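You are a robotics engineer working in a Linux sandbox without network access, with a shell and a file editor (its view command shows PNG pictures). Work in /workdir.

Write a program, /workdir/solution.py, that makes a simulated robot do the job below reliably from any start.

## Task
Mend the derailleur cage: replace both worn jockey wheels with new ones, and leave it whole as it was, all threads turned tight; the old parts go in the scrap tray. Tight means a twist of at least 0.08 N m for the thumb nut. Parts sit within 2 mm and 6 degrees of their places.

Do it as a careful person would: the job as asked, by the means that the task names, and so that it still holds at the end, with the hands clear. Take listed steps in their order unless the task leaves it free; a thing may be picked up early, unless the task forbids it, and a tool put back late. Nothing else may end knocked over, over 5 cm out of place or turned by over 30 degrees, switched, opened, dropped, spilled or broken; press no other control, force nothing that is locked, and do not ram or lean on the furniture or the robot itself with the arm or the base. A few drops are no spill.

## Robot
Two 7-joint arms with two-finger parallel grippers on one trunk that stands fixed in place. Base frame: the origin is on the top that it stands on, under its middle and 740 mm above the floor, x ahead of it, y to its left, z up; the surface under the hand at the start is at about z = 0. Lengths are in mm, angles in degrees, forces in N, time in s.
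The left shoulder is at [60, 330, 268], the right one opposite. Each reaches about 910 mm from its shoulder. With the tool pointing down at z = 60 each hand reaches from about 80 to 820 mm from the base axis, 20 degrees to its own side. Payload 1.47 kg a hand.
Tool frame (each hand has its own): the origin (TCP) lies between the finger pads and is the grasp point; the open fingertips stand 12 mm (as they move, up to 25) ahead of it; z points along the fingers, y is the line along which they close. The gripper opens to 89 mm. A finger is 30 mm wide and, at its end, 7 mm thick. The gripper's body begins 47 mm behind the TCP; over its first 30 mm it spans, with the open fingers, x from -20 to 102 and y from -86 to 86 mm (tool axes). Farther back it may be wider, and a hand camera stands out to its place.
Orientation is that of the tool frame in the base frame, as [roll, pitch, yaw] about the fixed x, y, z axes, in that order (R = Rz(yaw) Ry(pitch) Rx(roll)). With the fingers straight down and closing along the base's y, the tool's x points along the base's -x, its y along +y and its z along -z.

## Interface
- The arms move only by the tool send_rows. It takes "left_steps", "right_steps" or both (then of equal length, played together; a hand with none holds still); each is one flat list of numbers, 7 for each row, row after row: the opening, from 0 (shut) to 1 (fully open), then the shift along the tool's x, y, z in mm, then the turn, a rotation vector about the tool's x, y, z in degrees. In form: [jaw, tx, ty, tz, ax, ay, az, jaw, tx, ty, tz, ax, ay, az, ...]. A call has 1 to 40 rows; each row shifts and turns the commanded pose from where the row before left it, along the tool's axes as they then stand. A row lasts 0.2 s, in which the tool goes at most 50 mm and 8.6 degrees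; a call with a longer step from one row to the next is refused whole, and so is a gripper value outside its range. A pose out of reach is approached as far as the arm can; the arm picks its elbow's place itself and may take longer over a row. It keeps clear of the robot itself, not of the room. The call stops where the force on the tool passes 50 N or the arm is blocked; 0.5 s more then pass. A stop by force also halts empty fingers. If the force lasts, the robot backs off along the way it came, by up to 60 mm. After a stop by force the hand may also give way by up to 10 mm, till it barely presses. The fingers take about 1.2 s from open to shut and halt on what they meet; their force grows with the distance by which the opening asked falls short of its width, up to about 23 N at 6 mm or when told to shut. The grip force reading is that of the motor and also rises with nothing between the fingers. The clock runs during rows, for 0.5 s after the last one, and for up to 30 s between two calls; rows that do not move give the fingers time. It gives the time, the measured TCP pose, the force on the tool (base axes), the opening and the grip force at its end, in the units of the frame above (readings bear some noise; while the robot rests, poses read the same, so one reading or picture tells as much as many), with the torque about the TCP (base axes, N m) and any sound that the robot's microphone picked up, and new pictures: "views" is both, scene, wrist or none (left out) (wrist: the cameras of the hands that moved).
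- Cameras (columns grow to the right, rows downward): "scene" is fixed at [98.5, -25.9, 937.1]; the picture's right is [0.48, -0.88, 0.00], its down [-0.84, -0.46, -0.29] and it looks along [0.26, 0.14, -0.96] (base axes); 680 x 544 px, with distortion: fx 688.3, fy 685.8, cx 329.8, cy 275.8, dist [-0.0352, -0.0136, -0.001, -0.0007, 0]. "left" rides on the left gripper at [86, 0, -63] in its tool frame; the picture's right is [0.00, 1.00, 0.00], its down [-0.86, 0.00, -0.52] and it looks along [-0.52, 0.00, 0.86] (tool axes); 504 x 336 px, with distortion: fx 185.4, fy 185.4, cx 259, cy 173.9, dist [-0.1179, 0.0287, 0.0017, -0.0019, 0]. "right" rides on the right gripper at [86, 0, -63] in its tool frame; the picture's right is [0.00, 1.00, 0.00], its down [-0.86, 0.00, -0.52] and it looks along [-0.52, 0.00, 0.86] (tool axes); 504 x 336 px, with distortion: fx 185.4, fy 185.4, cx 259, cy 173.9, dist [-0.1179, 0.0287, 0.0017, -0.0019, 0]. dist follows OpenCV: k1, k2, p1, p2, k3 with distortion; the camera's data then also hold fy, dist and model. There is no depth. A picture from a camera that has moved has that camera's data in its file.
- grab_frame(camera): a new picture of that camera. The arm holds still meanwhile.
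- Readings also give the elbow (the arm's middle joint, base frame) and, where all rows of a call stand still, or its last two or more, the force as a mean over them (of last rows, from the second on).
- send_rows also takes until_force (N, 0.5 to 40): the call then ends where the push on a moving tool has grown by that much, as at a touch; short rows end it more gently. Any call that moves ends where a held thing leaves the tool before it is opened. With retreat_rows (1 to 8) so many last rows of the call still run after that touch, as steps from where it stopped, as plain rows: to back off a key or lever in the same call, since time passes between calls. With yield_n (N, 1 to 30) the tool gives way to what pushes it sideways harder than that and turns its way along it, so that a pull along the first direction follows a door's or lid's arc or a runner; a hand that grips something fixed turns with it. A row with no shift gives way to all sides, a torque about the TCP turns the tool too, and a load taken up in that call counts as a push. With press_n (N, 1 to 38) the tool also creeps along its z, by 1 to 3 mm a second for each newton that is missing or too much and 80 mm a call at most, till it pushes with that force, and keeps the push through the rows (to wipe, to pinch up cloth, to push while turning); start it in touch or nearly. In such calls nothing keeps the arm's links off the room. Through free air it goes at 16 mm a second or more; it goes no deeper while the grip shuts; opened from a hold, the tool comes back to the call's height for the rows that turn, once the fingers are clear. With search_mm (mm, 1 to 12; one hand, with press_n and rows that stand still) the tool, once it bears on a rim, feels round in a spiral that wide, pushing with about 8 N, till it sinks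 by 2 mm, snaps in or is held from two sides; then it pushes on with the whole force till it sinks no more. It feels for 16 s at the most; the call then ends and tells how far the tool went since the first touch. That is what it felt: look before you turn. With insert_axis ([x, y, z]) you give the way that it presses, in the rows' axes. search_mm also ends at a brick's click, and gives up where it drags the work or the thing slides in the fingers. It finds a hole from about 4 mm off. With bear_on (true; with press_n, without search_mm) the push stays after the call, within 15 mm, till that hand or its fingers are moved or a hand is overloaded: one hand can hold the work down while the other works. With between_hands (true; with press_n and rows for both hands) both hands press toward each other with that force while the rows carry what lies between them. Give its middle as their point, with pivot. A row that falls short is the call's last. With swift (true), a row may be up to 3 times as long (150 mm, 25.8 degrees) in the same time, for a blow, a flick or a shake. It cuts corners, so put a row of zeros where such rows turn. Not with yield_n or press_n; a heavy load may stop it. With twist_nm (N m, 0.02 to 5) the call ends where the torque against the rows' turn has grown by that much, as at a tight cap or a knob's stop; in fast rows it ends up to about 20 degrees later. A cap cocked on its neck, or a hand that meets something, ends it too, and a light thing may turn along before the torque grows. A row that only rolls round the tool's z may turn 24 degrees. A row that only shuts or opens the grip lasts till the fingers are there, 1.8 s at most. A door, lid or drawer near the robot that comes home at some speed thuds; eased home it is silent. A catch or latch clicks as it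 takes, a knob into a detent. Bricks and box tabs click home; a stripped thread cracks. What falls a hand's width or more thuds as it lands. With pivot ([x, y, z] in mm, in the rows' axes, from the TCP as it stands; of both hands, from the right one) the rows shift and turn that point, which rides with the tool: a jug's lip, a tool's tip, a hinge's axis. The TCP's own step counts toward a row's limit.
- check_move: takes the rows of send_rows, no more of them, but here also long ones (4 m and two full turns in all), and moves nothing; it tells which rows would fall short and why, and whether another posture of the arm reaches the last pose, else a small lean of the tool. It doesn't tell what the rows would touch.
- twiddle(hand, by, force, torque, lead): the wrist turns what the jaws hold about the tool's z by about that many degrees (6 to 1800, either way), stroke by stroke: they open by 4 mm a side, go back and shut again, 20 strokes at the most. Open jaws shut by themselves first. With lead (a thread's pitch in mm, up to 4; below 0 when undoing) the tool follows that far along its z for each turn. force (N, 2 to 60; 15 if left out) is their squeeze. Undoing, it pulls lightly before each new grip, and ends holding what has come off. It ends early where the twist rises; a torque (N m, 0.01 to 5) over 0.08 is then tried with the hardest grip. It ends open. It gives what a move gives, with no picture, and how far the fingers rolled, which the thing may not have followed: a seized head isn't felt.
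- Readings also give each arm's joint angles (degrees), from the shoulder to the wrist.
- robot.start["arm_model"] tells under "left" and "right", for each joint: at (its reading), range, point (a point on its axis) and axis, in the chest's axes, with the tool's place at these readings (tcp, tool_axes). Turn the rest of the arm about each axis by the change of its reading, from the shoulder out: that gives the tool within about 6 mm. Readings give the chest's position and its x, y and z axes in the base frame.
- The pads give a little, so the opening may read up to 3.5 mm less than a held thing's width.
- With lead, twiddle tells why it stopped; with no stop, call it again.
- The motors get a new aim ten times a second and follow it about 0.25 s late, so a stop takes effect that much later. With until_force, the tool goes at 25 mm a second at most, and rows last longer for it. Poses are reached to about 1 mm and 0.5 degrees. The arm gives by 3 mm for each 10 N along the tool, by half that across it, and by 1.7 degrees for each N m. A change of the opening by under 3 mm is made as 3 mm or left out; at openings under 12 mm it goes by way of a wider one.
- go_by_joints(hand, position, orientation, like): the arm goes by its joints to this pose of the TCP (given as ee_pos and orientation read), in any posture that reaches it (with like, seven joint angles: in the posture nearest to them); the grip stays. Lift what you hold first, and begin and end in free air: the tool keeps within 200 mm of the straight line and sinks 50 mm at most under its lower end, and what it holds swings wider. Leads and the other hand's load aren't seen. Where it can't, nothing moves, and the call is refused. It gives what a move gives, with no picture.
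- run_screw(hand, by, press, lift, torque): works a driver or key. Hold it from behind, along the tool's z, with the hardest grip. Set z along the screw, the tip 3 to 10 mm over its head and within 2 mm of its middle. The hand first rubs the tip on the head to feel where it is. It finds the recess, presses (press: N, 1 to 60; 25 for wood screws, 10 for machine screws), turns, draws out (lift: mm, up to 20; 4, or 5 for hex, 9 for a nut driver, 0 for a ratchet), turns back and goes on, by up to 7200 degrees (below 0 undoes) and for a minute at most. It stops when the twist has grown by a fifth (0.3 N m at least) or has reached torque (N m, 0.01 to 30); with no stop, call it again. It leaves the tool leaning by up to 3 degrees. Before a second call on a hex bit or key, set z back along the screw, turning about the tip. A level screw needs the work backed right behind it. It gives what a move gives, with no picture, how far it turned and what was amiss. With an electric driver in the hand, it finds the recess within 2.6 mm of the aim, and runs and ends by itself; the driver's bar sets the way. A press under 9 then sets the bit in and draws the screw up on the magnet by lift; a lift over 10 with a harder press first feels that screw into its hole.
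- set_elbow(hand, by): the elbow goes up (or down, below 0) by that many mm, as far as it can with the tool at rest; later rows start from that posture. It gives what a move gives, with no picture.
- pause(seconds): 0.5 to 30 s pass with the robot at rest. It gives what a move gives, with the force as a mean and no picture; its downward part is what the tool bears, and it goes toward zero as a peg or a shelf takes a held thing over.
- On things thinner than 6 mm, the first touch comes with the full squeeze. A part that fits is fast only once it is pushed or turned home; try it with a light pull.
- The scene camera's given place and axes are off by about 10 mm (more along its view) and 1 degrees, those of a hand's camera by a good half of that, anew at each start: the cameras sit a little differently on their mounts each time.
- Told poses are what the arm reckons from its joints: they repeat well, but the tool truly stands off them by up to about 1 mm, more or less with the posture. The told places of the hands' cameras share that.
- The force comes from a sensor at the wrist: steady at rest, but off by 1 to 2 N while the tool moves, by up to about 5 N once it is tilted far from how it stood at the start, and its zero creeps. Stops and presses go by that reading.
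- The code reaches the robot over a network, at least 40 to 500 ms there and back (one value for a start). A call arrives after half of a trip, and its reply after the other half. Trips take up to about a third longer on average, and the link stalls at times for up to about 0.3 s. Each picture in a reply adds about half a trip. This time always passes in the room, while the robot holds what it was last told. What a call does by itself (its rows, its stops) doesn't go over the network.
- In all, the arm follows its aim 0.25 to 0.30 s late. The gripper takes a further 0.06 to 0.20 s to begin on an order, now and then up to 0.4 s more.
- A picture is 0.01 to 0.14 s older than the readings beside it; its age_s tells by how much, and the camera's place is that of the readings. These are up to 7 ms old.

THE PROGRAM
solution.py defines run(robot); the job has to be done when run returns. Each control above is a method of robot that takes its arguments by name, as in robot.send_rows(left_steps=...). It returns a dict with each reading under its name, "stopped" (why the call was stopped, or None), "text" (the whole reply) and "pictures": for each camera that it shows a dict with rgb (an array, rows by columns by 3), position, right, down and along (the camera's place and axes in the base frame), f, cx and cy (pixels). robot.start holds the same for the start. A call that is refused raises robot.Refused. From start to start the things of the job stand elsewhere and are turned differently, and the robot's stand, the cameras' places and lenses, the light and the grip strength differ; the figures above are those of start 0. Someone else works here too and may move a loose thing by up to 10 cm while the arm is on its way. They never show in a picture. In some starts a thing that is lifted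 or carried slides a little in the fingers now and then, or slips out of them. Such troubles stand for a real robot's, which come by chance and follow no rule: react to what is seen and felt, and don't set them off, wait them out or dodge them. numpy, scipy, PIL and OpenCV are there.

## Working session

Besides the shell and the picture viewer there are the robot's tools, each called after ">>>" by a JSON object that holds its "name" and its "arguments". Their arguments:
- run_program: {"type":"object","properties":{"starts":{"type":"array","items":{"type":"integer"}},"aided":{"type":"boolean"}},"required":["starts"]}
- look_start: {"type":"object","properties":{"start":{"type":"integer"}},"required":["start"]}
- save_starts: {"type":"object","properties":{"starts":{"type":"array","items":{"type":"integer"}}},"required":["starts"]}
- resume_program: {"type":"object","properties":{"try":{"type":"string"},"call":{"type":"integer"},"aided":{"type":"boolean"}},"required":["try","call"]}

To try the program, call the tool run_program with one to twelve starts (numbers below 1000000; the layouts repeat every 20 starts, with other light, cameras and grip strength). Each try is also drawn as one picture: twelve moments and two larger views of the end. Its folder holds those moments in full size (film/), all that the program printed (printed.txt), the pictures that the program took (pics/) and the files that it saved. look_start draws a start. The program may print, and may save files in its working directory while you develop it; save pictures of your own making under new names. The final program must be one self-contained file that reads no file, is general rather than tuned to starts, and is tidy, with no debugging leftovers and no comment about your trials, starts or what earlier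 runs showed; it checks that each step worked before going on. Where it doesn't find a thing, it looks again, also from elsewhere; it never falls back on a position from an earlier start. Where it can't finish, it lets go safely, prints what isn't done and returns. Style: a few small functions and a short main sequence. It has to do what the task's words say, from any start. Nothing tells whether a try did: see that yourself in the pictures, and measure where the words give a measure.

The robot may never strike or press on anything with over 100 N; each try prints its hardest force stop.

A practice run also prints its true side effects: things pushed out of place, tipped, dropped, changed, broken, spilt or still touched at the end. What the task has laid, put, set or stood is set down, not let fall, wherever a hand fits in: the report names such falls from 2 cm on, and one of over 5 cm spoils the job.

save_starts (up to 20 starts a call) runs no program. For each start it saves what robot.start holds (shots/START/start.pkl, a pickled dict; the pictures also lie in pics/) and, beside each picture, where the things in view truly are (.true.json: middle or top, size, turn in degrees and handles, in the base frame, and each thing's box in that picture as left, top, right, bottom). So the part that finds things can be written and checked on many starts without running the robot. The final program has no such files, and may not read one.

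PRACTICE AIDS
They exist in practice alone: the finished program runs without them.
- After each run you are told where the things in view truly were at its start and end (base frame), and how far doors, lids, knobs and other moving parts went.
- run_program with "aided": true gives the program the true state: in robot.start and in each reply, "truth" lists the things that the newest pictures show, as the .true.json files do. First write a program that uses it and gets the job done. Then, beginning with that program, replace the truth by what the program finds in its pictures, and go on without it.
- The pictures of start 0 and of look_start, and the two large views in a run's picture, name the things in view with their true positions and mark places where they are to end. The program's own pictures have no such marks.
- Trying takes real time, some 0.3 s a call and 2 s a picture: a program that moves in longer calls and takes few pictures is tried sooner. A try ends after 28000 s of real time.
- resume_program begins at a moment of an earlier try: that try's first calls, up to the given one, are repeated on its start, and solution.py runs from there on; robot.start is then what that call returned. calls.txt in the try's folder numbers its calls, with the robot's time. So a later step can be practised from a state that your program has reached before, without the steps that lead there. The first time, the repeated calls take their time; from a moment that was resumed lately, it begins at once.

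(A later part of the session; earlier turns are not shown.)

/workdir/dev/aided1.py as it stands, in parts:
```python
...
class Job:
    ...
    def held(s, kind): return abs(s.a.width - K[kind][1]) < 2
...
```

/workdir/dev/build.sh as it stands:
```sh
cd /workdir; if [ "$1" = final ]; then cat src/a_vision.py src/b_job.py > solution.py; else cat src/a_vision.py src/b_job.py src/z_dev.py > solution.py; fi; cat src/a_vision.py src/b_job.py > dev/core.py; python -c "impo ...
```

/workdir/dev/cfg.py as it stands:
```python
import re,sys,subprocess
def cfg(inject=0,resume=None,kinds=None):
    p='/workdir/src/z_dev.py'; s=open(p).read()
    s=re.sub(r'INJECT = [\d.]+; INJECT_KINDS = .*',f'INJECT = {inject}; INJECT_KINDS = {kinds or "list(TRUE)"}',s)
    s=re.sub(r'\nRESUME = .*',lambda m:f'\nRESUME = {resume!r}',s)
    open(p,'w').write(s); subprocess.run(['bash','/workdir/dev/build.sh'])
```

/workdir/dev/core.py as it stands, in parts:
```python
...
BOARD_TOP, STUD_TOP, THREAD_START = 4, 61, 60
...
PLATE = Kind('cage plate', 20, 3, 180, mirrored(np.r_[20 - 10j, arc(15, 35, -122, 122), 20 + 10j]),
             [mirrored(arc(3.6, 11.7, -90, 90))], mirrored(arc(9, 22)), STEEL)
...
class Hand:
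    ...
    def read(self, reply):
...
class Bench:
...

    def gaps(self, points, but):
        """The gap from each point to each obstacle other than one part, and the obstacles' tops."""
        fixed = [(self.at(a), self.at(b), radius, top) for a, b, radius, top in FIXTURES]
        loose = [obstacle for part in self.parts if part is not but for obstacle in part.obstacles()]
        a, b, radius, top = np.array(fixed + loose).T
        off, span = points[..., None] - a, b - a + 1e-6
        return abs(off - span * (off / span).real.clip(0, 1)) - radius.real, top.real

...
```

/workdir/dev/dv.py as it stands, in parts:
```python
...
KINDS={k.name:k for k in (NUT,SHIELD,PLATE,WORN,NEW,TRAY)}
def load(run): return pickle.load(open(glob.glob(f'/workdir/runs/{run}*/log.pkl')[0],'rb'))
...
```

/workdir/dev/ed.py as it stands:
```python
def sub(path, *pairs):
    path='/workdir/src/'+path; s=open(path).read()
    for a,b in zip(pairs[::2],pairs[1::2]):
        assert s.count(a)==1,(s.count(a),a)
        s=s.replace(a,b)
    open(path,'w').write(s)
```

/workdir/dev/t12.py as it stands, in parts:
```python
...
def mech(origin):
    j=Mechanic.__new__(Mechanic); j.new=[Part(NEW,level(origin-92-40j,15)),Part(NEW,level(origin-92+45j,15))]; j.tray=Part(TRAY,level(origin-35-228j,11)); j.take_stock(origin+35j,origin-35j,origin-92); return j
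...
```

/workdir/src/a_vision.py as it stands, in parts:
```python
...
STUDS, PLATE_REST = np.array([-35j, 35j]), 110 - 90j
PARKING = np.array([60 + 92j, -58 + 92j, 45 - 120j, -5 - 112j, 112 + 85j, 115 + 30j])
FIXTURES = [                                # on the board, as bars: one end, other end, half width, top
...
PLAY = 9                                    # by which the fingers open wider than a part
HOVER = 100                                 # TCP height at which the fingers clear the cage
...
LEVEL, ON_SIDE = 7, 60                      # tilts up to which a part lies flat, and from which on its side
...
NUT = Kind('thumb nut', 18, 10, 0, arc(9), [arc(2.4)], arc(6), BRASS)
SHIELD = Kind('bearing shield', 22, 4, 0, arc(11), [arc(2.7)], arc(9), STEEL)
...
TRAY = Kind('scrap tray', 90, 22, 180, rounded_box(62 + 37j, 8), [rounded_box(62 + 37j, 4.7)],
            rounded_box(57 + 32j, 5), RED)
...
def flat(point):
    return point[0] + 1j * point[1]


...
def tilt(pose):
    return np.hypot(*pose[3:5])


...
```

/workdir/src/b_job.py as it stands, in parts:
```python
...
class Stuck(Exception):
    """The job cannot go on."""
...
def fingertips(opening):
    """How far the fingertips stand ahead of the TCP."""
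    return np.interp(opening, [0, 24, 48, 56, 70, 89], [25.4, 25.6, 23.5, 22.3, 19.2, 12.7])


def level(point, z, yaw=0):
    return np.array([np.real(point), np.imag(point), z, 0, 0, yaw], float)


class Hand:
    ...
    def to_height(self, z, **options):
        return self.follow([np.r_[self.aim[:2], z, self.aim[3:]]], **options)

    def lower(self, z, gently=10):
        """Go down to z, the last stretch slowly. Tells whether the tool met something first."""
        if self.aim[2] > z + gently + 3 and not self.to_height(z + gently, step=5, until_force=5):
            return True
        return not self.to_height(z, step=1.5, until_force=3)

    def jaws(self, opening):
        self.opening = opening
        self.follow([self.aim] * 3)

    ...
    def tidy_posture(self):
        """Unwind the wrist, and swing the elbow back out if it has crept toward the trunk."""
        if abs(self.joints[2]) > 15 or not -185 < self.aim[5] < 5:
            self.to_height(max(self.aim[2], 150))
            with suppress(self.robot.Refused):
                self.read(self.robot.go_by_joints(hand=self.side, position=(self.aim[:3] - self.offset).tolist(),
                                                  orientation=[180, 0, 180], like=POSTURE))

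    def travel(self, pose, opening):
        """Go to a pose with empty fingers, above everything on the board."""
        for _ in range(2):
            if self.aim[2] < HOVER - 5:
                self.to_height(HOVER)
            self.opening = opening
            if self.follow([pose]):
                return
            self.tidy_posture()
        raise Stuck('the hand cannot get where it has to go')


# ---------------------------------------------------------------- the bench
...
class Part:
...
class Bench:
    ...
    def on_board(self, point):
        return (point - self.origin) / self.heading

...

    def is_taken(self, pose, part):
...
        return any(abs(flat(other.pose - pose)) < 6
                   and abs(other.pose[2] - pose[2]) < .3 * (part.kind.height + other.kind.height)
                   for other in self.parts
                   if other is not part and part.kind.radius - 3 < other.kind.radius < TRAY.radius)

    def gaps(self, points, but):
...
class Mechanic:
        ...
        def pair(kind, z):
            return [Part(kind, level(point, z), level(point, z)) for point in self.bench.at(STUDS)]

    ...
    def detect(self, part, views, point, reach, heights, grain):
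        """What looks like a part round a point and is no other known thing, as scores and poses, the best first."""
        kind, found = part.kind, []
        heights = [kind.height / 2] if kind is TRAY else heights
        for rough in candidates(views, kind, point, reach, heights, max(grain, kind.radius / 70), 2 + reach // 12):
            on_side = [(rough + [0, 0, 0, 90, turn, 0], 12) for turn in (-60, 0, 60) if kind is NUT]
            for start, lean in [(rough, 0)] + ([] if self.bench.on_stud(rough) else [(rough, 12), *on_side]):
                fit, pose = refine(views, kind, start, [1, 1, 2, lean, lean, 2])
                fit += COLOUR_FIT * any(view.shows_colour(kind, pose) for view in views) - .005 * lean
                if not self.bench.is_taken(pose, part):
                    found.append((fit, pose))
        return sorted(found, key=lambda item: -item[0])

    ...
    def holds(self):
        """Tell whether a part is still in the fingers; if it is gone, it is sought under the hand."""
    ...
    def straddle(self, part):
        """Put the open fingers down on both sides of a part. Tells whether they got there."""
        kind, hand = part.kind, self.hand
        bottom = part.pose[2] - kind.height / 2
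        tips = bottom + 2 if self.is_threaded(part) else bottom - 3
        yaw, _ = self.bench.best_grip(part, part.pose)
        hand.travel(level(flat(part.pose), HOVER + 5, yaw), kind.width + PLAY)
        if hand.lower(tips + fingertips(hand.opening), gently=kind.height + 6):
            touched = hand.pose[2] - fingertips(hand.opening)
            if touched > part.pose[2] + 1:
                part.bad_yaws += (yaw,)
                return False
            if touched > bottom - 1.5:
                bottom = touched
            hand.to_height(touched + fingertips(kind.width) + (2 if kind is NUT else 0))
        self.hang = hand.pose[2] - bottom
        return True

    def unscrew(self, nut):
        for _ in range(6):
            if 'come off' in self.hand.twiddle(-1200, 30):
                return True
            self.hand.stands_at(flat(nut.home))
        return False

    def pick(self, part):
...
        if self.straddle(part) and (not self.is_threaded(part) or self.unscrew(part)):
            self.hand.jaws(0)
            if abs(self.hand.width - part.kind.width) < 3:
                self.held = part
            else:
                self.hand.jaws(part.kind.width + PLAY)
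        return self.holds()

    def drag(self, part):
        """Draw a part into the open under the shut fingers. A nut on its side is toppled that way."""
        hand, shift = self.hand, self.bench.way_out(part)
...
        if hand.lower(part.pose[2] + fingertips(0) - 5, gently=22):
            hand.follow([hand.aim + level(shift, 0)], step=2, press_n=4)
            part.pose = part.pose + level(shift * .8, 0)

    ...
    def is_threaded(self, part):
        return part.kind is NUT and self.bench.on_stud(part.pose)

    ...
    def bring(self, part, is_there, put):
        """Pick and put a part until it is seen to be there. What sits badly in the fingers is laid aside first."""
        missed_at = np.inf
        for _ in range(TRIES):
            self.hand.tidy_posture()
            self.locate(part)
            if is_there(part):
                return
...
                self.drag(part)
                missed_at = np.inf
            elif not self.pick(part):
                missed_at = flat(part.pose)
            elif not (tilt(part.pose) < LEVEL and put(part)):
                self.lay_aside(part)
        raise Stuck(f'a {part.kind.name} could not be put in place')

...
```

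>>> {"name": "run_program", "arguments": {"starts": [18,19,22,23,24,25], "aided": true}}

```text
start 18: the program ran to its end; ended at 1814 s after 601 calls; force stops 0; side effects: none; picture: runs/022_start18/film.png
truly, at the start (base frame, mm): new jockey wheel middle [238.0, 155.0, 15.0], turned -90.0 degrees; new jockey wheel middle [238.0, 70.0, 15.0], turned -90.0 degrees; cage plate middle [330.0, 110.0, 52.0], turned -90.0 degrees; thumb nut middle [330.0, 145.0, 59.0], turned -90.0 degrees; thumb nut middle [330.0, 75.0, 59.0], turned -90.0 degrees; worn jockey wheel middle [330.0, 145.0, 44.0], turned -90.0 degrees; worn jockey wheel middle [330.0, 75.0, 44.0], turned -90.0 degrees; scrap tray top [295.0, -118.0, 3.0], turned -90.0 degrees; scrap tray middle [295.0, -118.0, 11.0], turned -90.0 degrees; leaflet middle [621.0, 88.0, 133.0], turned -94.0 degrees; side lens middle [310.0, -235.0, 15.0], turned -90.0 degrees; lamp lens middle [405.0, -275.0, 15.0], turned -90.0 degrees; side lens middle [310.0, -285.0, 15.0], turned -90.0 degrees; circuit board middle [222.0, -282.0, 18.0], turned -90.0 degrees
truly, at the end (base frame, mm): new jockey wheel middle [330.0, 145.0, 44.0], turned -100.0 degrees; new jockey wheel middle [330.0, 75.0, 44.0], turned -90.0 degrees; cage plate middle [330.0, 110.0, 52.0], turned -90.0 degrees; thumb nut middle [330.0, 145.0, 59.0], turned -113.0 degrees; thumb nut middle [330.0, 75.0, 59.0], turned -121.0 degrees; worn jockey wheel middle [326.0, -121.0, 7.0], turned 29.0 degrees; worn jockey wheel middle [264.0, -119.0, 7.0], turned 86.0 degrees; scrap tray top [295.0, -119.0, 3.0], turned -91.0 degrees; leaflet middle [621.0, 88.0, 133.0], turned -94.0 degrees; scrap tray middle [295.0,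 -119.0, 11.0], turned -91.0 degrees; sixteen-tooth cog middle [168.0, 510.0, 21.0], turned -90.0 degrees; leaflet middle [398.0, 700.0, 133.0], turned -90.0 degrees; seventeen-tooth cog middle [235.0, 612.0, 21.0], turned -90.0 degrees; lockring middle [242.0, 700.0, 14.0], turned -90.0 degrees; twelve-tooth cog middle [58.0, 502.0, 21.0], turned -90.0 degrees; thirteen-tooth cog middle [62.0, 597.0, 21.0], turned -90.0 degrees
355   pick new wheel False hang 22.9 w 58.1
364   pick new wheel False hang 22.9 w 58.1
376   pick new wheel False hang 23.0 w 57.7
472   pick cage plate False hang 25.0 w 29.2
477   DRAG cage plate [408.6  49.4   5.3   0.   -0.   89.2] (-17-10j)
555   measure thumb nut guess [295.3 180.    7.7] -> 0.85 [276.8 201.2   8.3  16.9  -2.9  -2.6] true ([276.0, 199.0, 9.0], -124.0, 0)
The cage is mended.
clock 1814 cpu 250 calls 601

start 19: the program ran to its end; ended at 2517 s after 608 calls; force stops 0; side effects: none; picture: runs/022_start19/film.png
truly, at the start (base frame, mm): new jockey wheel middle [238.0, 155.0, 15.0], turned -90.0 degrees; new jockey wheel middle [238.0, 70.0, 15.0], turned -90.0 degrees; cage plate middle [330.0, 110.0, 52.0], turned -90.0 degrees; thumb nut middle [330.0, 145.0, 59.0], turned -90.0 degrees; thumb nut middle [330.0, 75.0, 59.0], turned -90.0 degrees; worn jockey wheel middle [330.0, 145.0, 44.0], turned -90.0 degrees; worn jockey wheel middle [330.0, 75.0, 44.0], turned -90.0 degrees; scrap tray top [295.0, -118.0, 3.0], turned -90.0 degrees; leaflet middle [628.0, 50.0, 133.0], turned -91.0 degrees; scrap tray middle [295.0, -118.0, 11.0], turned -90.0 degrees; lamp lens middle [405.0, -275.0, 15.0], turned -90.0 degrees; side lens middle [310.0, -235.0, 15.0], turned -90.0 degrees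; sixteen-tooth cog middle [168.0, 510.0, 21.0], turned -90.0 degrees; side lens middle [310.0, -285.0, 15.0], turned -90.0 degrees; leaflet middle [398.0, 700.0, 133.0], turned -90.0 degrees; seventeen-tooth cog middle [235.0, 612.0, 21.0], turned -90.0 degrees
truly, at the end (base frame, mm): new jockey wheel middle [330.0, 145.0, 44.0], turned -90.0 degrees; new jockey wheel middle [330.0, 75.0, 44.0], turned -40.0 degrees; cage plate middle [330.0, 110.0, 52.0], turned -90.0 degrees; thumb nut middle [330.0, 145.0, 59.0], turned -118.0 degrees; thumb nut middle [330.0, 75.0, 59.0], turned -136.0 degrees; worn jockey wheel middle [322.0, -118.0, 7.0], turned 0.0 degrees; worn jockey wheel middle [265.0, -118.0, 7.0], turned 63.0 degrees; scrap tray top [295.0, -119.0, 3.0], turned -90.0 degrees; leaflet middle [628.0, 50.0, 133.0], turned -91.0 degrees; scrap tray middle [295.0, -119.0, 11.0], turned -90.0 degrees; sixteen-tooth cog middle [168.0, 510.0, 21.0], turned -90.0 degrees; leaflet middle [398.0, 700.0, 133.0], turned -90.0 degrees; seventeen-tooth cog middle [235.0, 612.0, 21.0], turned -90.0 degrees; lockring middle [242.0, 700.0, 14.0], turned -90.0 degrees; twelve-tooth cog middle [58.0, 502.0, 21.0], turned -90.0 degrees; thirteen-tooth cog middle [62.0, 597.0, 21.0], turned -90.0 degrees
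78   measure thumb nut guess [258.9 110.   12.3] -> 0.79 [258.6 109.3  12.9  94.6  74.5  -4.6] true ([259.0, 111.0, 13.0], 73.0, 90)
78   DRAG thumb nut [258.6 109.3  12.9  94.6  74.5  -4.6] (19-5j)
87   measure thumb nut guess [274.  105.   12.9] -> 1.04 [270.3 107.5   8.6   0.    0.   -2.3] true ([271.0, 109.0, 9.0], 66.0, 180)
157   measure bearing shield guess [384.8 119.3   6.1] -> 1.08 [385.1 118.5   4.6   0.    0.   -3.3] true ([385.0, 120.0, 6.0], 103.0, 180)
366   measure bearing shield guess [385.1 118.5   4.6] -> 1.04 [384.8 119.2   5.6   0.    0.    0.2] true ([385.0, 120.0, 6.0], 103.0, 180)
368   pick bearing shield False hang 25.0 w 31.2
374   measure bearing shield guess [384.8 119.2   5.6] -> 1.05 [384.8 118.7   5.7   0.    0.    1.8] true ([385.0, 120.0, 6.0], 103.0, 180)
374   DRAG bearing shield [384.8 118.7   5.7   0.    0.    1.8] (18-30j)
383   measure bearing shield guess [398.8  94.5   5.7] -> 1.03 [395.2 103.1   6.6  -0.    0.    3.4] true ([396.0, 104.0, 6.0], 103.0, 180)
408   measure bearing shield guess [342.  135.2  49.3] -> 0.94 [342.  134.9  48.3  -0.   -0.   -1. ] true ([342.0, 136.0, 49.0], 108.0, 180)
425   measure bearing shield guess [329.8 143.9  49. ] -> 0.78 [329.8 144.   48.2  -0.   -0.   -3. ] true ([330.0, 145.0, 49.0], 55.0, 180)
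497   measure thumb nut guess [270.3 107.5   8.6] -> 1.06 [270.1 107.5   9.3   0.    0.    1.3] true ([271.0, 109.0, 9.0], 66.0, 180)
524   pick thumb nut False hang 27.5 w 26.5
530   DRAG thumb nut [295.6 126.6  12.3   0.3 -25.    5.9] (-34-9j)
540   measure thumb nut guess [268.6 119.4  12.3] -> 1.06 [273.9 121.2   8.2  -0.   -0.    1.5] true ([274.0, 123.0, 9.0], 39.0, 180)
553   measure thumb nut guess [274.  121.3   8.2] -> 1.03 [274.  119.    8.8  -0.   -0.    1.2] true ([275.0, 120.0, 9.0], 39.0, 180)
571   measure thumb nut guess [329.8 143.9  63. ] -> 0.87 [329.9 143.5  58.    0.    0.   -2.4] true ([330.0, 145.0, 59.0], -29.0, 180)
585   measure thumb nut guess [329.9 143.5  58. ] -> 0.92 [329.8 143.3  57.6   0.    0.    0.3] true ([330.0, 145.0, 59.0], 125.0, 180)
599   measure thumb nut guess [329.8 143.3  57.6] -> 0.87 [329.9 143.5  58.1   0.    0.    0.5] true ([330.0, 145.0, 59.0], -82.0, 180)
Stopped: a thumb nut would not turn tight. Not done: tighten the nuts
clock 2517 cpu 192 calls 608

start 22: the program ran to its end; ended at 273 s after 44 calls; force stops 0; side effects: none; picture: runs/022_start22/film.png
truly, at the start (base frame, mm): new jockey wheel middle [238.0, 205.0, 15.0], turned -90.0 degrees; new jockey wheel middle [238.0, 120.0, 15.0], turned -90.0 degrees; cage plate middle [330.0, 160.0, 52.0], turned -90.0 degrees; thumb nut middle [330.0, 195.0, 59.0], turned -90.0 degrees; thumb nut middle [330.0, 125.0, 59.0], turned -90.0 degrees; worn jockey wheel middle [330.0, 195.0, 44.0], turned -90.0 degrees; worn jockey wheel middle [330.0, 125.0, 44.0], turned -90.0 degrees; scrap tray top [295.0, -68.0, 3.0], turned -90.0 degrees; leaflet middle [625.0, 140.0, 133.0], turned -92.0 degrees; scrap tray middle [295.0,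 -68.0, 11.0], turned -90.0 degrees; lamp lens middle [405.0, -225.0, 15.0], turned -90.0 degrees; side lens middle [310.0, -185.0, 15.0], turned -90.0 degrees; side lens middle [310.0, -235.0, 15.0], turned -90.0 degrees; sixteen-tooth cog middle [168.0, 560.0, 21.0], turned -90.0 degrees; leaflet middle [589.0, -360.0, 133.0], turned -90.0 degrees
truly, at the end (base frame, mm): new jockey wheel middle [238.0, 205.0, 15.0], turned -90.0 degrees; new jockey wheel middle [238.0, 120.0, 15.0], turned -90.0 degrees; cage plate middle [330.0, 160.0, 52.0], turned -90.0 degrees; thumb nut middle [330.0, 195.0, 59.0], turned -90.0 degrees; thumb nut middle [381.0, 247.0, 9.0], turned -112.0 degrees; worn jockey wheel middle [330.0, 195.0, 44.0], turned -90.0 degrees; worn jockey wheel middle [330.0, 125.0, 44.0], turned -90.0 degrees; scrap tray top [295.0, -68.0, 3.0], turned -90.0 degrees; leaflet middle [625.0, 140.0, 133.0], turned -92.0 degrees; sixteen-tooth cog middle [168.0, 560.0, 21.0], turned -90.0 degrees; scrap tray middle [295.0, -68.0, 11.0], turned -90.0 degrees; seventeen-tooth cog middle [235.0, 662.0, 21.0], turned -90.0 degrees; leaflet middle [399.0, 750.0, 133.0], turned -90.0 degrees; twelve-tooth cog middle [58.0, 552.0, 21.0], turned -90.0 degrees; lockring middle [242.0, 750.0, 14.0], turned -90.0 degrees
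Stopped: the hand cannot get where it has to go. Not done: open the cage, scrap the worn wheels, fit the new wheels, close the cage, tighten the nuts
clock 272 cpu 25 calls 44

start 23: the program ran to its end; ended at 686 s after 168 calls; force stops 6, the hardest at 65 N; side effects: none; picture: runs/022_start23/film.png
truly, at the start (base frame, mm): new jockey wheel middle [188.0, 105.0, 15.0], turned -90.0 degrees; new jockey wheel middle [188.0, 20.0, 15.0], turned -90.0 degrees; cage plate middle [280.0, 60.0, 52.0], turned -90.0 degrees; thumb nut middle [280.0, 95.0, 59.0], turned -90.0 degrees; thumb nut middle [280.0, 25.0, 59.0], turned -90.0 degrees; worn jockey wheel middle [280.0, 95.0, 44.0], turned -90.0 degrees; worn jockey wheel middle [280.0, 25.0, 44.0], turned -90.0 degrees; scrap tray top [245.0, -168.0, 3.0], turned -90.0 degrees; leaflet middle [574.0, -3.0, 133.0], turned -93.0 degrees; scrap tray middle [245.0, -168.0, 11.0], turned -90.0 degrees; side lens middle [260.0, -285.0, 15.0], turned -90.0 degrees; lamp lens middle [355.0, -325.0, 15.0], turned -90.0 degrees; side lens middle [260.0, -335.0, 15.0], turned -90.0 degrees; sixteen-tooth cog middle [118.0, 460.0, 21.0], turned -90.0 degrees; circuit board middle [172.0, -332.0, 18.0], turned -90.0 degrees
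truly, at the end (base frame, mm): bearing shield middle [281.0, 61.0, 39.0], turned -123.0 degrees; new jockey wheel middle [188.0, 105.0, 15.0], turned -90.0 degrees; bearing shield middle [325.0, -59.0, 6.0], turned -89.0 degrees; new jockey wheel middle [188.0, 20.0, 15.0], turned -90.0 degrees; cage plate middle [391.0, -29.0, 14.0], turned -90.0 degrees; thumb nut middle [223.0, 152.0, 9.0], turned -112.0 degrees; thumb nut middle [340.0, 152.0, 9.0], turned -112.0 degrees; worn jockey wheel middle [280.0, 95.0, 44.0], turned -74.0 degrees; worn jockey wheel middle [280.0, 25.0, 44.0], turned -73.0 degrees; scrap tray top [245.0, -168.0, 3.0], turned -90.0 degrees; scrap tray middle [245.0, -168.0, 11.0], turned -90.0 degrees; leaflet middle [574.0, -3.0, 133.0], turned -93.0 degrees; leaflet middle [348.0, 650.0, 133.0], turned -90.0 degrees; seventeen-tooth cog middle [185.0, 562.0, 21.0], turned -90.0 degrees; side lens middle [260.0, -285.0, 15.0], turned -90.0 degrees; sixteen-tooth cog middle [118.0, 460.0, 21.0], turned -90.0 degrees
123   pick bearing shield False hang 25.1 w 31.1
134   pick bearing shield False hang 25.0 w 30.7
159   LOST REAL at [-1. -0. 72.] w 21.8
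161   LOST REAL at [ 1.  2. 72.] w 22.6
Stopped: there is no free place for a bearing shield. Not done: open the cage, scrap the worn wheels, fit the new wheels, close the cage, tighten the nuts
clock 686 cpu 44 calls 168

start 24: the program ran to its end; ended at 843 s after 239 calls; force stops 0; side effects: none; picture: runs/022_start24/film.png
truly, at the start (base frame, mm): new jockey wheel middle [188.0, 105.0, 15.0], turned -90.0 degrees; new jockey wheel middle [188.0, 20.0, 15.0], turned -90.0 degrees; cage plate middle [280.0, 60.0, 52.0], turned -90.0 degrees; thumb nut middle [280.0, 95.0, 59.0], turned -90.0 degrees; thumb nut middle [280.0, 25.0, 59.0], turned -90.0 degrees; worn jockey wheel middle [280.0, 95.0, 44.0], turned -90.0 degrees; worn jockey wheel middle [280.0, 25.0, 44.0], turned -90.0 degrees; scrap tray top [245.0, -168.0, 3.0], turned -90.0 degrees; leaflet middle [569.0, 2.0, 133.0], turned -93.0 degrees; scrap tray middle [245.0, -168.0, 11.0], turned -90.0 degrees; side lens middle [260.0, -285.0, 15.0], turned -90.0 degrees; lamp lens middle [355.0, -325.0, 15.0], turned -90.0 degrees; side lens middle [260.0, -335.0, 15.0], turned -90.0 degrees
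truly, at the end (base frame, mm): bearing shield middle [280.0, 95.0, 49.0], turned -90.0 degrees; new jockey wheel middle [188.0, 105.0, 15.0], turned -90.0 degrees; bearing shield middle [311.0, -45.0, 15.0], turned 161.0 degrees; new jockey wheel middle [188.0, 20.0, 15.0], turned -90.0 degrees; cage plate middle [391.0, -29.0, 14.0], turned -90.0 degrees; thumb nut middle [222.0, 153.0, 9.0], turned -97.0 degrees; thumb nut middle [339.0, 153.0, 9.0], turned -96.0 degrees; worn jockey wheel middle [280.0, 95.0, 44.0], turned -90.0 degrees; worn jockey wheel middle [280.0, 25.0, 44.0], turned -91.0 degrees; scrap tray top [245.0, -168.0, 3.0], turned -90.0 degrees; side lens middle [260.0, -335.0, 15.0], turned -90.0 degrees; side lens middle [260.0, -283.0, 15.0], turned -90.0 degrees; circuit board middle [172.0, -332.0, 18.0], turned -90.0 degrees; lamp lens middle [355.0, -325.0, 15.0], turned -90.0 degrees; mirror cup middle [172.0, -425.0, 9.0], turned -90.0 degrees; lamp shell middle [280.0, -460.0, 12.0], turned -90.0 degrees
162   measure bearing shield guess [363.3 -46.6  70.1] -> 0.67 [382.5 -62.2  97.9  -1.1  54.1  -7.7] true ([311.0, -45.0, 15.0], 161.0, 90)
166   pick bearing shield False hang 22.4 w 30.8
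204   measure bearing shield guess [ 268.5 -287.1    7.6] -> 0.75 [ 261.3 -292.4   15.6   75.5   -1.2   -2.5] true ([311.0, -45.0, 15.0], 161.0, 90)
204   DRAG bearing shield [ 261.3 -292.4   15.6   75.5   -1.2   -2.5] (-0-19j)
214   measure bearing shield guess [ 261.  -307.8   15.6] -> 0.68 [ 258.3 -295.1   21.3  -67.6   -0.2    2.4] true ([311.0, -45.0, 15.0], 161.0, 90)
214   DRAG bearing shield [ 258.3 -295.1   21.3  -67.6   -0.2    2.4] (-0+18j)
Stopped: the hand cannot get where it has to go. Not done: open the cage, scrap the worn wheels, fit the new wheels, close the cage, tighten the nuts
clock 843 cpu 84 calls 239

start 25: the program ran to its end; ended at 1310 s after 472 calls; force stops 0; side effects: none; picture: runs/022_start25/film.png
truly, at the start (base frame, mm): new jockey wheel middle [188.0, 105.0, 15.0], turned -90.0 degrees; new jockey wheel middle [188.0, 20.0, 15.0], turned -90.0 degrees; cage plate middle [280.0, 60.0, 52.0], turned -90.0 degrees; thumb nut middle [280.0, 95.0, 59.0], turned -90.0 degrees; thumb nut middle [280.0, 25.0, 59.0], turned -90.0 degrees; worn jockey wheel middle [280.0, 95.0, 44.0], turned -90.0 degrees; worn jockey wheel middle [280.0, 25.0, 44.0], turned -90.0 degrees; scrap tray top [245.0, -168.0, 3.0], turned -90.0 degrees; leaflet middle [578.0, -5.0, 133.0], turned -89.0 degrees; scrap tray middle [245.0, -168.0, 11.0], turned -90.0 degrees; lamp lens middle [355.0, -325.0, 15.0], turned -90.0 degrees; side lens middle [260.0, -285.0, 15.0], turned -90.0 degrees; side lens middle [260.0, -335.0, 15.0], turned -90.0 degrees; leaflet middle [539.0, -460.0, 133.0], turned -90.0 degrees
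truly, at the end (base frame, mm): bearing shield middle [277.0, -6.0, 11.0], turned 113.0 degrees; new jockey wheel middle [280.0, 95.0, 44.0], turned -156.0 degrees; bearing shield middle [280.0, 25.0, 49.0], turned -147.0 degrees; new jockey wheel middle [280.0, 25.0, 44.0], turned -95.0 degrees; cage plate middle [390.0, -29.0, 14.0], turned -90.0 degrees; thumb nut middle [223.0, 153.0, 9.0], turned -98.0 degrees; thumb nut middle [339.0, 152.0, 9.0], turned 113.0 degrees; worn jockey wheel middle [275.0, -167.0, 7.0], turned 1.0 degrees; worn jockey wheel middle [216.0, -167.0, 7.0], turned 0.0 degrees; scrap tray top [245.0, -167.0, 3.0], turned -90.0 degrees; scrap tray middle [245.0, -167.0, 11.0], turned -90.0 degrees; leaflet middle [578.0, -5.0, 133.0], turned -89.0 degrees; side lens middle [260.0, -285.0, 15.0], turned -90.0 degrees; leaflet middle [348.0, 650.0, 133.0], turned -90.0 degrees; lamp lens middle [355.0, -325.0, 15.0], turned -90.0 degrees; seventeen-tooth cog middle [185.0, 562.0, 21.0], turned -90.0 degrees
357   measure bearing shield guess [277.   -6.7  10.8] -> 0.90 [277.4  -6.7  11.    0.    0.    0.2] true ([277.0, -6.0, 11.0], 113.0, 180)
359   pick bearing shield False hang 25.1 w 30.4
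365   measure bearing shield guess [277.4  -6.7  11. ] -> 0.92 [277.2  -6.7  11.3   0.    0.    3.5] true ([277.0, -6.0, 11.0], 113.0, 180)
365   DRAG bearing shield [277.2  -6.7  11.3   0.    0.    3.5] (-0-50j)
385   measure bearing shield guess [277.2  -6.4  11.6] -> 0.89 [277.2  -6.7  11.7   0.    0.    3.9] true ([277.0, -6.0, 11.0], 113.0, 180)
387   pick bearing shield False hang 25.1 w 31.6
393   measure bearing shield guess [277.2  -6.7  11.7] -> 0.91 [277.   -6.7  11.3   0.    0.    2.9] true ([277.0, -6.0, 11.0], 113.0, 180)
393   DRAG bearing shield [277.   -6.7  11.3   0.    0.    2.9] (-0-50j)
413   measure bearing shield guess [277.2  -6.4  11.8] -> 0.93 [277.4  -6.5  10.6   0.   -0.   -3.4] true ([277.0, -6.0, 11.0], 113.0, 180)
415   pick bearing shield False hang 25.1 w 31.2
421   measure bearing shield guess [277.4  -6.5  10.6] -> 0.94 [277.1  -6.5  11.   -0.    0.   -2.9] true ([277.0, -6.0, 11.0], 113.0, 180)
421   DRAG bearing shield [277.1  -6.5  11.   -0.    0.   -2.9] (-0-50j)
441   measure bearing shield guess [277.1  -6.4  11.8] -> 0.93 [277.2  -6.3  10.9   0.    0.   -1.3] true ([277.0, -6.0, 11.0], 113.0, 180)
443   pick bearing shield False hang 25.1 w 30.8
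449   measure bearing shield guess [277.2  -6.3  10.9] -> 0.91 [277.2  -6.3  11.3  -0.    0.  -13.3] true ([277.0, -6.0, 11.0], 113.0, 180)
449   DRAG bearing shield [277.2  -6.3  11.3  -0.    0.  -13.3] (-0-50j)
469   measure bearing shield guess [277.3  -6.2  10.8] -> 0.95 [277.4  -6.3  10.9   0.    0.   -2.7] true ([277.0, -6.0, 11.0], 113.0, 180)
471   pick bearing shield False hang 25.1 w 31.2
Stopped: a bearing shield could not be put in place. Not done: close the cage, tighten the nuts
clock 1310 cpu 149 calls 472
```

```bash
cd /workdir; tail -22 runs/022_start22/moves.txt | cut -c1-330; echo; tail -24 runs/022_start23/moves.txt | cut -c1-200; echo; grep -l "left the\|leaves\|slipped\|no longer" runs/0[01]*/moves.txt | head; grep -h -B3 -A3 "left the\|slipped" runs/0*_start0/moves.txt | cut -c1-300 | head -20
```

```text
    23 send  [384.9  89.7 100. ] yaw 0.0 F [0.1 0.2 0.2] w 88.8 J3 7.8 t 52.7 
    25 send  [385.8 162.9  99.3] yaw -0.1 F [ 0.1  0.3 -0.2] w 88.8 J3 6.6 t 54.2 
  measure thumb nut guess [330.8 126.4  59. ] -> 0.95 [330.7 126.5  58.8  -0.    0.    3.3] true ([330.0, 125.0, 59.0], -90.0, 0)
    27 send  [330.9 126.2 104.3] yaw -90.1 F [ 0.   0.4 -0.1] w 26.7 J3 -7.7 t 58.4 
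    28 send {'until_force': 5} [330.9 126.5  97.4] yaw -90.0 F [0.3 0.2 0.2] w 26.7 J3 -7.5 t 59.5 
    29 send {'until_force': 3} [330.9 126.3  80.7] yaw -90.0 F [0.8 0.2 0. ] w 26.7 J3 -7.1 t 62.3 
    30 twid {'by': -1200} [330.2 125.4  82.5] yaw 70.2 F [ 0.5  0.4 -0.3] w 27.9 J3 49.6 t 134.3 ['fingers rolled: -881.0', 'strokes: 7']
    31 twid {'by': -1200} [330.2 125.8  84.9] yaw 70.5 F [ 0.8  0.8 -0.1] w 27.9 J3 54.3 t 207.1 ['fingers rolled: -900.0', 'strokes: 6']
    32 twid {'by': -1200} [329.5 125.9  91.9] yaw 70.4 F [ 0.2  0.5 -0.5] w 17.7 J3 55.5 t 251.0 ['fingers rolled: -540.0', 'strokes: 4', 'stopped: it has come off its thread and is still held']
    33 send  [329.5 125.9  91.8] yaw 70.4 F [ 0.2  0.6 -0.7] w 17.7 J3 55.5 t 252.3 
  pick thumb nut True hang 26.9 w 17.7
    34 send  [329.6 125.5  96.8] yaw 70.4 F [ 0.2  0.4 -0.6] w 17.7 J3 56.0 t 253.1 
    37 send  [389.9 252.4  67.2] yaw -97.6 F [0.2 0.5 0. ] w 0.0 J3 18.6 t 261.7 
  LOST injected at [60. 92. 67.] w 0.0
  lay [390.5 253.5   9. ] False
    38 send  [389.9 252.6 149.3] yaw -97.5 F [ 0.1  0.7 -0.6] w 0.0 J3 19.6 t 263.0 
    39 go_b  [389.7 252.4 149.9] yaw 0.0 F [ 0.4  0.8 -0.2] w 0.0 J3 4.3 t 265.8 
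    40 send  [444.6 215.9 100. ] yaw 0.1 F [-0.2  0.6  0. ] w 66.9 J3 4.2 t 267.1 
    42 send  [444.5 278.7 100.5] yaw 0.0 F [ 0.5  0.5 -0.3] w 88.8 J3 3.7 t 269.3 ['right hand out of reach, approached as far as the arm can: row 2 (row 2: the arm is stretched; short by 10.0 mm and 0.0 degrees)']
    43 send  [444.2 279.6 100.4] yaw 0.0 F [ 0.3  0.5 -0.3] w 88.8 J3 3.8 t 270.9 ['right hand out of reach, approached as far as the arm can: row 1 (row 1: the arm is stretched; short by 9.0 mm and 0.0 degrees)']
    44 send  [443.8 278.5 113.5] yaw 0.0 F [ 0.5  0.5 -0.4] w 88.8 J3 2.4 t 272.5 ['right hand out of reach, approached as far as the arm can: row 1 (row 1: the arm is stretched; short by 20.0 mm and 0.0 degrees)']
offset [array([0.5, 0.6, 0. ])]

    150 send  [336.7  23.5 100. ] yaw 0.0 F [-0.3 -0.4  0.9] w 70.3 J3 -18.3 t 657.0 
    152 send  [336.5  97.1  99.5] yaw -0.1 F [-0.2 -0.2  0.1] w 88.8 J3 -14.4 t 658.6 
  measure bearing shield guess [280.8  60.5  39.8] -> 1.03 [280.   60.8  39.3   0.    0.   -0.3] true ([281.0, 61.0, 39.0], -123.0, 0)
    154 send  [281.7  60.6 104.6] yaw -89.8 F [-0.1  0.1  0. ] w 30.7 J3 -24.2 t 663.0 
    155 send {'until_force': 5} [281.4  60.6  68.5] yaw -89.7 F [-0.1 -0.1  0.1] w 30.7 J3 -22.5 t 665.4 
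    156 send {'until_force': 3} [281.5  60.8  58.9] yaw -89.7 F [0.  0.  0.1] w 30.7 J3 -25.5 t 667.6 
    157 send  [280.2  60.3  58.7] yaw -89.8 F [-2.6 -1.1  1.2] w 24.1 J3 -25.5 t 669.5 
  pick bearing shield True hang 21.6 w 24.1
    158 send  [280.   59.9  70.4] yaw -89.8 F [ 0.7  1.3 -1.1] w 21.8 J3 -25.2 t 671.0 ['stops so far: 1, the hardest at 61 N', 'stopped in row 3 (right hand): the force on the tool passed its limit a
    159 send  [279.7  59.4  71.8] yaw -90.1 F [ 1.4  3.  -2.6] w 21.8 J3 -25.1 t 672.2 ['stops so far: 2, the hardest at 64 N', 'stopped in row 3 (right hand): the force on the tool passed its limit a
  LOST REAL at [-1. -0. 72.] w 21.8
  lay [274.5 -52.2   6. ] False
    160 send  [279.6  59.4  73.5] yaw -89.9 F [ 1.6  2.4 -2.6] w 21.5 J3 -24.5 t 673.5 ['stops so far: 3, the hardest at 65 N', 'stopped in row 2 (right hand): the force on the tool passed its limit a
    161 send  [281.3  61.9  71.9] yaw -91.2 F [-2.8  0.2 -0.5] w 22.6 J3 -22.0 t 675.3 ['stops so far: 4, the hardest at 65 N', 'stopped in row 6 (right hand): the force on the tool passed its limit a
  LOST REAL at [ 1.  2. 72.] w 22.6
  lay [391.3 145.    6. ] False
    162 send  [281.   61.9  73.9] yaw -91.2 F [ 0.9  1.6 -4. ] w 21.5 J3 -21.5 t 676.6 ['stops so far: 5, the hardest at 65 N', 'stopped in row 2 (right hand): the force on the tool passed its limit a
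  LOST injected at [11. -8. 68.] w 41.1
  lay [394.3  90.    6. ] False
    165 send {'until_force': 5} [290.9  51.9  65.7] yaw -110.1 F [-0.7  0.5  0.3] w 41.1 J3 -21.9 t 681.9 ['stops so far: 6, the hardest at 65 N', "stopped in row 3 (right hand): the force on the tool
    166 send  [291.   51.2  65.9] yaw -110.5 F [-0.7 -1.6  0.4] w 45.5 J3 -21.9 t 683.9 ['stops so far: 6, the hardest at 65 N']
    167 send  [291.4  51.5 100. ] yaw -110.6 F [-0.1 -0.1  0.1] w 45.5 J3 -22.4 t 684.9 ['stops so far: 6, the hardest at 65 N']
    168 send  [291.4  51.3 200.2] yaw -110.6 F [-0.1 -0.1  0.2] w 45.5 J3 -21.6 t 686.2 ['stops so far: 6, the hardest at 65 N']
offset [array([-1. ,  0.2,  0. ])]

runs/013_start0/moves.txt
    247 send  [274.5 193.7  30.7] yaw -111.5 F [-0.5 -0.1  0.3] w 30.4 J3 -7.4 t 750.8 
    248 send  [274.5 193.7  30.7] yaw -111.5 F [-0.5  0.   0.4] w 22.0 J3 -7.4 t 752.6 
  pick bearing shield True hang 26.1 w 22.0
    249 send  [274.4 193.   72.3] yaw -111.5 F [-0.2  0.2  0.2] w 0.0 J3 -7.6 t 753.9 ['stopped in row 3 (right hand): the held thing left the tool; the commanded pose is now the measured one']
  LOST/short in carry at [274.7 193.1  72.3] w 0.0
  seat bearing shield False
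    250 send  [274.6 192.2  99.2] yaw -111.5 F [-0.4  0.   0.3] w 0.0 J3 -7.6 t 754.8 
```

```bash
cd /workdir/dev; python - <<'E'
from ed import sub
sub('a_vision.py',"[60 + 92j, -58 + 92j, 45 - 120j, -5 - 112j, 112 + 85j, 115 + 30j]","[45 - 120j, -58 + 92j, -5 - 112j, 62 - 35j, 115 + 10j, 60 + 92j]")
sub('b_job.py',
'''        """Go to a pose with empty fingers, above everything on the board."""''','''        """Go to a pose with empty fingers, above everything on the board. Tells whether the hand got there."""''',
'''                return
            self.tidy_posture()
        raise Stuck('the hand cannot get where it has to go')
''','''                return True
            self.tidy_posture()
        return False
''',
'''        hand.travel(level(flat(part.pose), HOVER + 5, yaw), kind.width + PLAY)
''','''        if not hand.travel(level(flat(part.pose), HOVER + 5, yaw), kind.width + PLAY):
            return False
''',
'''        hand.travel(level(flat(part.pose) + 7 * shift / abs(shift), HOVER, np.angle(shift, deg=True) % 180 - 180), 0)
        if hand.lower(part.pose[2] + fingertips(0) - 5, gently=22):
''','''        over = level(flat(part.pose) + 13 * shift / abs(shift), HOVER, np.angle(shift, deg=True) % 180 - 180)
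        if hand.travel(over, 0) and hand.lower(part.pose[2] + fingertips(0) - 5, gently=22):
''',
'''            on_side = [(rough + [0, 0, 0, 90, turn, 0], 12) for turn in (-60, 0, 60) if kind is NUT]
''','''            on_side = [(rough + [0, 0, 0, 90, turn, 0], 12) for turn in (-60, 0, 60) if kind in (NUT, SHIELD)]
''',
'''                if not self.bench.is_taken(pose, part):
''','''                if self.bench.may_be(part, pose):
''',
'''    def is_taken(self, pose, part):
        """Tell whether another thing, large enough to be mistaken for the part, is known to be at a pose."""
        return any(abs(flat(other.pose - pose)) < 6
                   and abs(other.pose[2] - pose[2]) < .3 * (part.kind.height + other.kind.height)
                   for other in self.parts
                   if other is not part and part.kind.radius - 3 < other.kind.radius < TRAY.radius)
''','''    def may_be(self, part, pose):
        """Tell whether a pose is within this job's space and not that of a thing that could pass for the part."""
        if part.kind is TRAY:
            return True
        rivals = [other for other in self.parts
                  if other not in (part, self.tray) and other.kind.radius > part.kind.radius - 3]
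        return abs(self.on_board(flat(pose)).imag) < 300 and pose[2] < 75 and not any(
            abs(flat(other.pose - pose)) < 6
            and abs(other.pose[2] - pose[2]) < .3 * (part.kind.height + other.kind.height) for other in rivals)
'''.replace("other not in (part, self.tray) and other.kind.radius > part.kind.radius - 3","other is not part and part.kind.radius - 3 < other.kind.radius < TRAY.radius"),
'''        """Grip a part, turning it off its stud if need be. Tells whether it is held."""
        if self.straddle(part) and (not self.is_threaded(part) or self.unscrew(part)):
            self.hand.jaws(0)
            if abs(self.hand.width - part.kind.width) < 3:
                self.held = part
            else:
                self.hand.jaws(part.kind.width + PLAY)
        return self.holds()
''','''        """Grip a part, turn it off its stud if need be, and lift it a little. Tells whether it came free."""
        hand = self.hand
        if not self.straddle(part) or self.is_threaded(part) and not self.unscrew(part):
            return False
        hand.jaws(0)
        z = hand.aim[2]
        if abs(hand.width - part.kind.width) < 3 and hand.to_height(z + 25, step=5, until_force=20):
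            self.held = part
        else:
            hand.to_height(z, step=5, until_force=5)
            hand.jaws(part.kind.width + PLAY)
        return self.holds()
''',
"if part.pose[2] < 25 and (tilt(part.pose) > ON_SIDE or abs(flat(part.pose) - missed_at) < 10):",
"if tilt(part.pose) > ON_SIDE or part.pose[2] < 41 and abs(flat(part.pose) - missed_at) < 10:")
E
bash build.sh; cat > t14.py <<'E'
from t12 import *
L=load('022_start24'); j=mech(280+60j); j.bench.parts=[]
for k,m in enumerate(L['meas']):
    if k<8 or k>22: continue
    K=KINDS[m['kind']]; t=time.time()
    f=j.detect(Part(K,m['guess']),pair(L,m),flat(m['guess']),m['reach'],m['guess'][2]+np.arange(-9,10,3) if m['reach']<20 else np.arange(5,68,5),.5 if m['reach']<20 else .9)
    print(k,K.name,m['reach'],m['guess'][:3].round(),'%.1fs'%(time.time()-t),m['true'] and m['true']['centre'],[('%.2f'%a,b[:5].round().astype(int).tolist()) for a,b in f[:3]])
E
python t14.py
```

```text
8 bearing shield 15 [324. -60.  48.] 0.9s [311.0, -45.0, 15.0] [('0.56', [319, -51, 31, 101, -24]), ('0.51', [318, -52, 39, 102, -23]), ('0.28', [318, -45, 53, 115, 0])]
9 bearing shield 120 [324. -60.  35.] 3.3s [311.0, -45.0, 15.0] [('0.62', [310, -48, 3, 80, -17]), ('0.60', [367, -54, 61, 0, 0]), ('0.59', [368, -15, 60, 0, 0])]
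10 bearing shield 15 [367. -54.  61.] 0.8s [311.0, -45.0, 15.0] [('0.58', [377, -53, 50, 0, 0]), ('0.57', [366, -52, 66, 0, -108]), ('0.54', [376, -53, 51, 5, 1])]
11 bearing shield 15 [367. -54.  61.] 0.8s [311.0, -45.0, 15.0] [('0.22', [376, -42, 54, 168, 76]), ('0.16', [374, -37, 54, 104, -101]), ('0.15', [374, -40, 54, 0, 0])]
12 bearing shield 15 [368. -15.  60.] 0.8s [311.0, -45.0, 15.0] [('0.80', [368, -22, 61, -2, 73]), ('0.65', [369, -36, 59, 177, 109]), ('0.59', [376, -8, 51, 0, 0])]
13 bearing shield 15 [368. -15.  60.] 0.8s [311.0, -45.0, 15.0] [('0.27', [359, -26, 63, 1, -68]), ('0.21', [354, -1, 74, 29, -63]), ('0.16', [355, -4, 70, 86, 97])]
14 bearing shield 15 [394.   9.  15.] 0.8s [311.0, -45.0, 15.0] [('0.68', [380, -13, 31, 132, 93]), ('0.59', [382, -7, 6, -7, -97]), ('0.58', [379, -3, 16, 96, -76])]
15 bearing shield 15 [394.   9.  15.] 0.8s [311.0, -45.0, 15.0] [('0.52', [394, 13, 3, 56, -38]), ('0.51', [383, 8, 11, -26, -30]), ('0.49', [395, 13, 5, 130, -53])]
16 bearing shield 120 [ 324. -190.   35.] 3.3s [311.0, -45.0, 15.0] [('0.66', [367, -102, 63, 100, -3]), ('0.64', [366, -103, 66, 100, -3]), ('0.63', [391, -69, 18, 43, 10])]
17 bearing shield 15 [389. -70.  20.] 0.8s [311.0, -45.0, 15.0] [('0.52', [391, -69, 19, 35, 9]), ('0.52', [392, -69, 19, 34, 12]), ('0.52', [391, -69, 19, 36, 10])]
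18 bearing shield 15 [389. -70.  20.] 0.8s [311.0, -45.0, 15.0] [('0.59', [388, -69, 20, 37, -16]), ('0.56', [404, -63, 17, 198, -96]), ('0.55', [397, -66, 20, 23, 55])]
19 bearing shield 15 [368. -77.  59.] 0.8s [311.0, -45.0, 15.0] [('0.61', [377, -58, 50, 0, 0]), ('0.52', [376, -58, 50, -5, 26]), ('0.50', [375, -77, 56, 53, -45])]
20 bearing shield 15 [368. -77.  59.] 0.8s [311.0, -45.0, 15.0] [('0.41', [358, -89, 61, 1, -69]), ('0.34', [353, -86, 45, -6, -69]), ('0.19', [352, -89, 55, 74, 97])]
21 bearing shield 120 [324.  70.  35.] 3.1s [280.0, 95.0, 49.0] [('0.93', [279, 95, 49, 0, 0]), ('0.76', [222, 153, 10, 0, -18]), ('0.76', [222, 153, 10, 0, -18])]
22 bearing shield 15 [363. -47.  70.] 0.8s [311.0, -45.0, 15.0] [('0.54', [371, -46, 61, 0, 0]), ('0.53', [369, -46, 61, 139, 98]), ('0.53', [369, -46, 60, 136, -82])]
```

```bash
cd /workdir/dev; python - <<'E'
from ed import sub
s=open('/workdir/src/b_job.py').read()
a=s.index("    def may_be"); b=s.index("    def gaps")
sub('b_job.py',"if kind in (NUT, SHIELD)]","if kind is NUT]",s[a:b],'''    def may_be(self, part, pose):
        """Tell whether a part can lie at a pose: in this job's space, resting, and not where a known thing is."""
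        kind = part.kind
        gaps, tops = self.gaps(np.array(flat(pose)), part)
        rests = pose[2] < max([BOARD_TOP, *tops[gaps < kind.radius]]) + kind.radius * .8
        taken = any(abs(flat(other.pose - pose)) < 6
                    and abs(other.pose[2] - pose[2]) < .3 * (kind.height + other.kind.height)
                    for other in self.parts if other is not part and 0 < other.kind.radius - kind.radius + 3 < 50)
        return kind is TRAY or (abs(self.on_board(flat(pose)).imag) < 300 and rests and not taken
                                and (kind is NUT or tilt(pose) < ON_SIDE))

'''.replace("kind.radius * .8","kind.radius + 4").replace("0 < other.kind.radius - kind.radius + 3 < 50","kind.radius - 3 < other.kind.radius < 60"))
from cfg import cfg
cfg(0)
E
python t14.py | cut -c1-170; python -c "
from core import *
print(TRAY.radius,PLATE.radius)"
```

```text
8 bearing shield 15 [324. -60.  48.] 0.5s [311.0, -45.0, 15.0] []
9 bearing shield 120 [324. -60.  35.] 1.6s [311.0, -45.0, 15.0] [('0.58', [394, 9, 15, -14, 22]), ('0.54', [392, 10, 13, 0, 0]), ('0.35', [266, -105, 6, 0, 0])]
10 bearing shield 15 [367. -54.  61.] 0.4s [311.0, -45.0, 15.0] []
11 bearing shield 15 [367. -54.  61.] 0.4s [311.0, -45.0, 15.0] []
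12 bearing shield 15 [368. -15.  60.] 0.4s [311.0, -45.0, 15.0] []
13 bearing shield 15 [368. -15.  60.] 0.4s [311.0, -45.0, 15.0] []
14 bearing shield 15 [394.   9.  15.] 0.4s [311.0, -45.0, 15.0] [('0.54', [392, 11, 19, -36, 12]), ('0.48', [393, 10, 13, 0, 0]), ('0.43', [390, -2, 14, 0, 0])]
15 bearing shield 15 [394.   9.  15.] 0.4s [311.0, -45.0, 15.0] [('0.51', [383, 8, 11, -26, -30]), ('0.47', [382, 6, 5, 0, 0]), ('0.45', [394, 13, 11, 0, 0])]
16 bearing shield 120 [ 324. -190.   35.] 1.6s [311.0, -45.0, 15.0] [('0.59', [389, -70, 20, 9, -19]), ('0.58', [392, -68, 17, 0, 0]), ('0.37', [266, -104, 0, 0, 0])]
17 bearing shield 15 [389. -70.  20.] 0.4s [311.0, -45.0, 15.0] [('0.52', [392, -69, 19, 34, 12]), ('0.52', [391, -69, 19, 36, 10]), ('0.48', [393, -68, 13, 0, 0])]
18 bearing shield 15 [389. -70.  20.] 0.4s [311.0, -45.0, 15.0] [('0.59', [388, -69, 20, 37, -16]), ('0.52', [386, -67, 13, 0, 0]), ('0.47', [398, -67, 14, 0, 0])]
19 bearing shield 15 [368. -77.  59.] 0.4s [311.0, -45.0, 15.0] []
20 bearing shield 15 [368. -77.  59.] 0.4s [311.0, -45.0, 15.0] []
21 bearing shield 120 [324.  70.  35.] 1.5s [280.0, 95.0, 49.0] [('0.93', [279, 95, 49, 0, 0]), ('0.76', [222, 153, 10, 0, -18]), ('0.75', [221, 155, 5, 0, 0])]
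22 bearing shield 15 [363. -47.  70.] 0.4s [311.0, -45.0, 15.0] []
80.20035661114085 49.98435179359377
```

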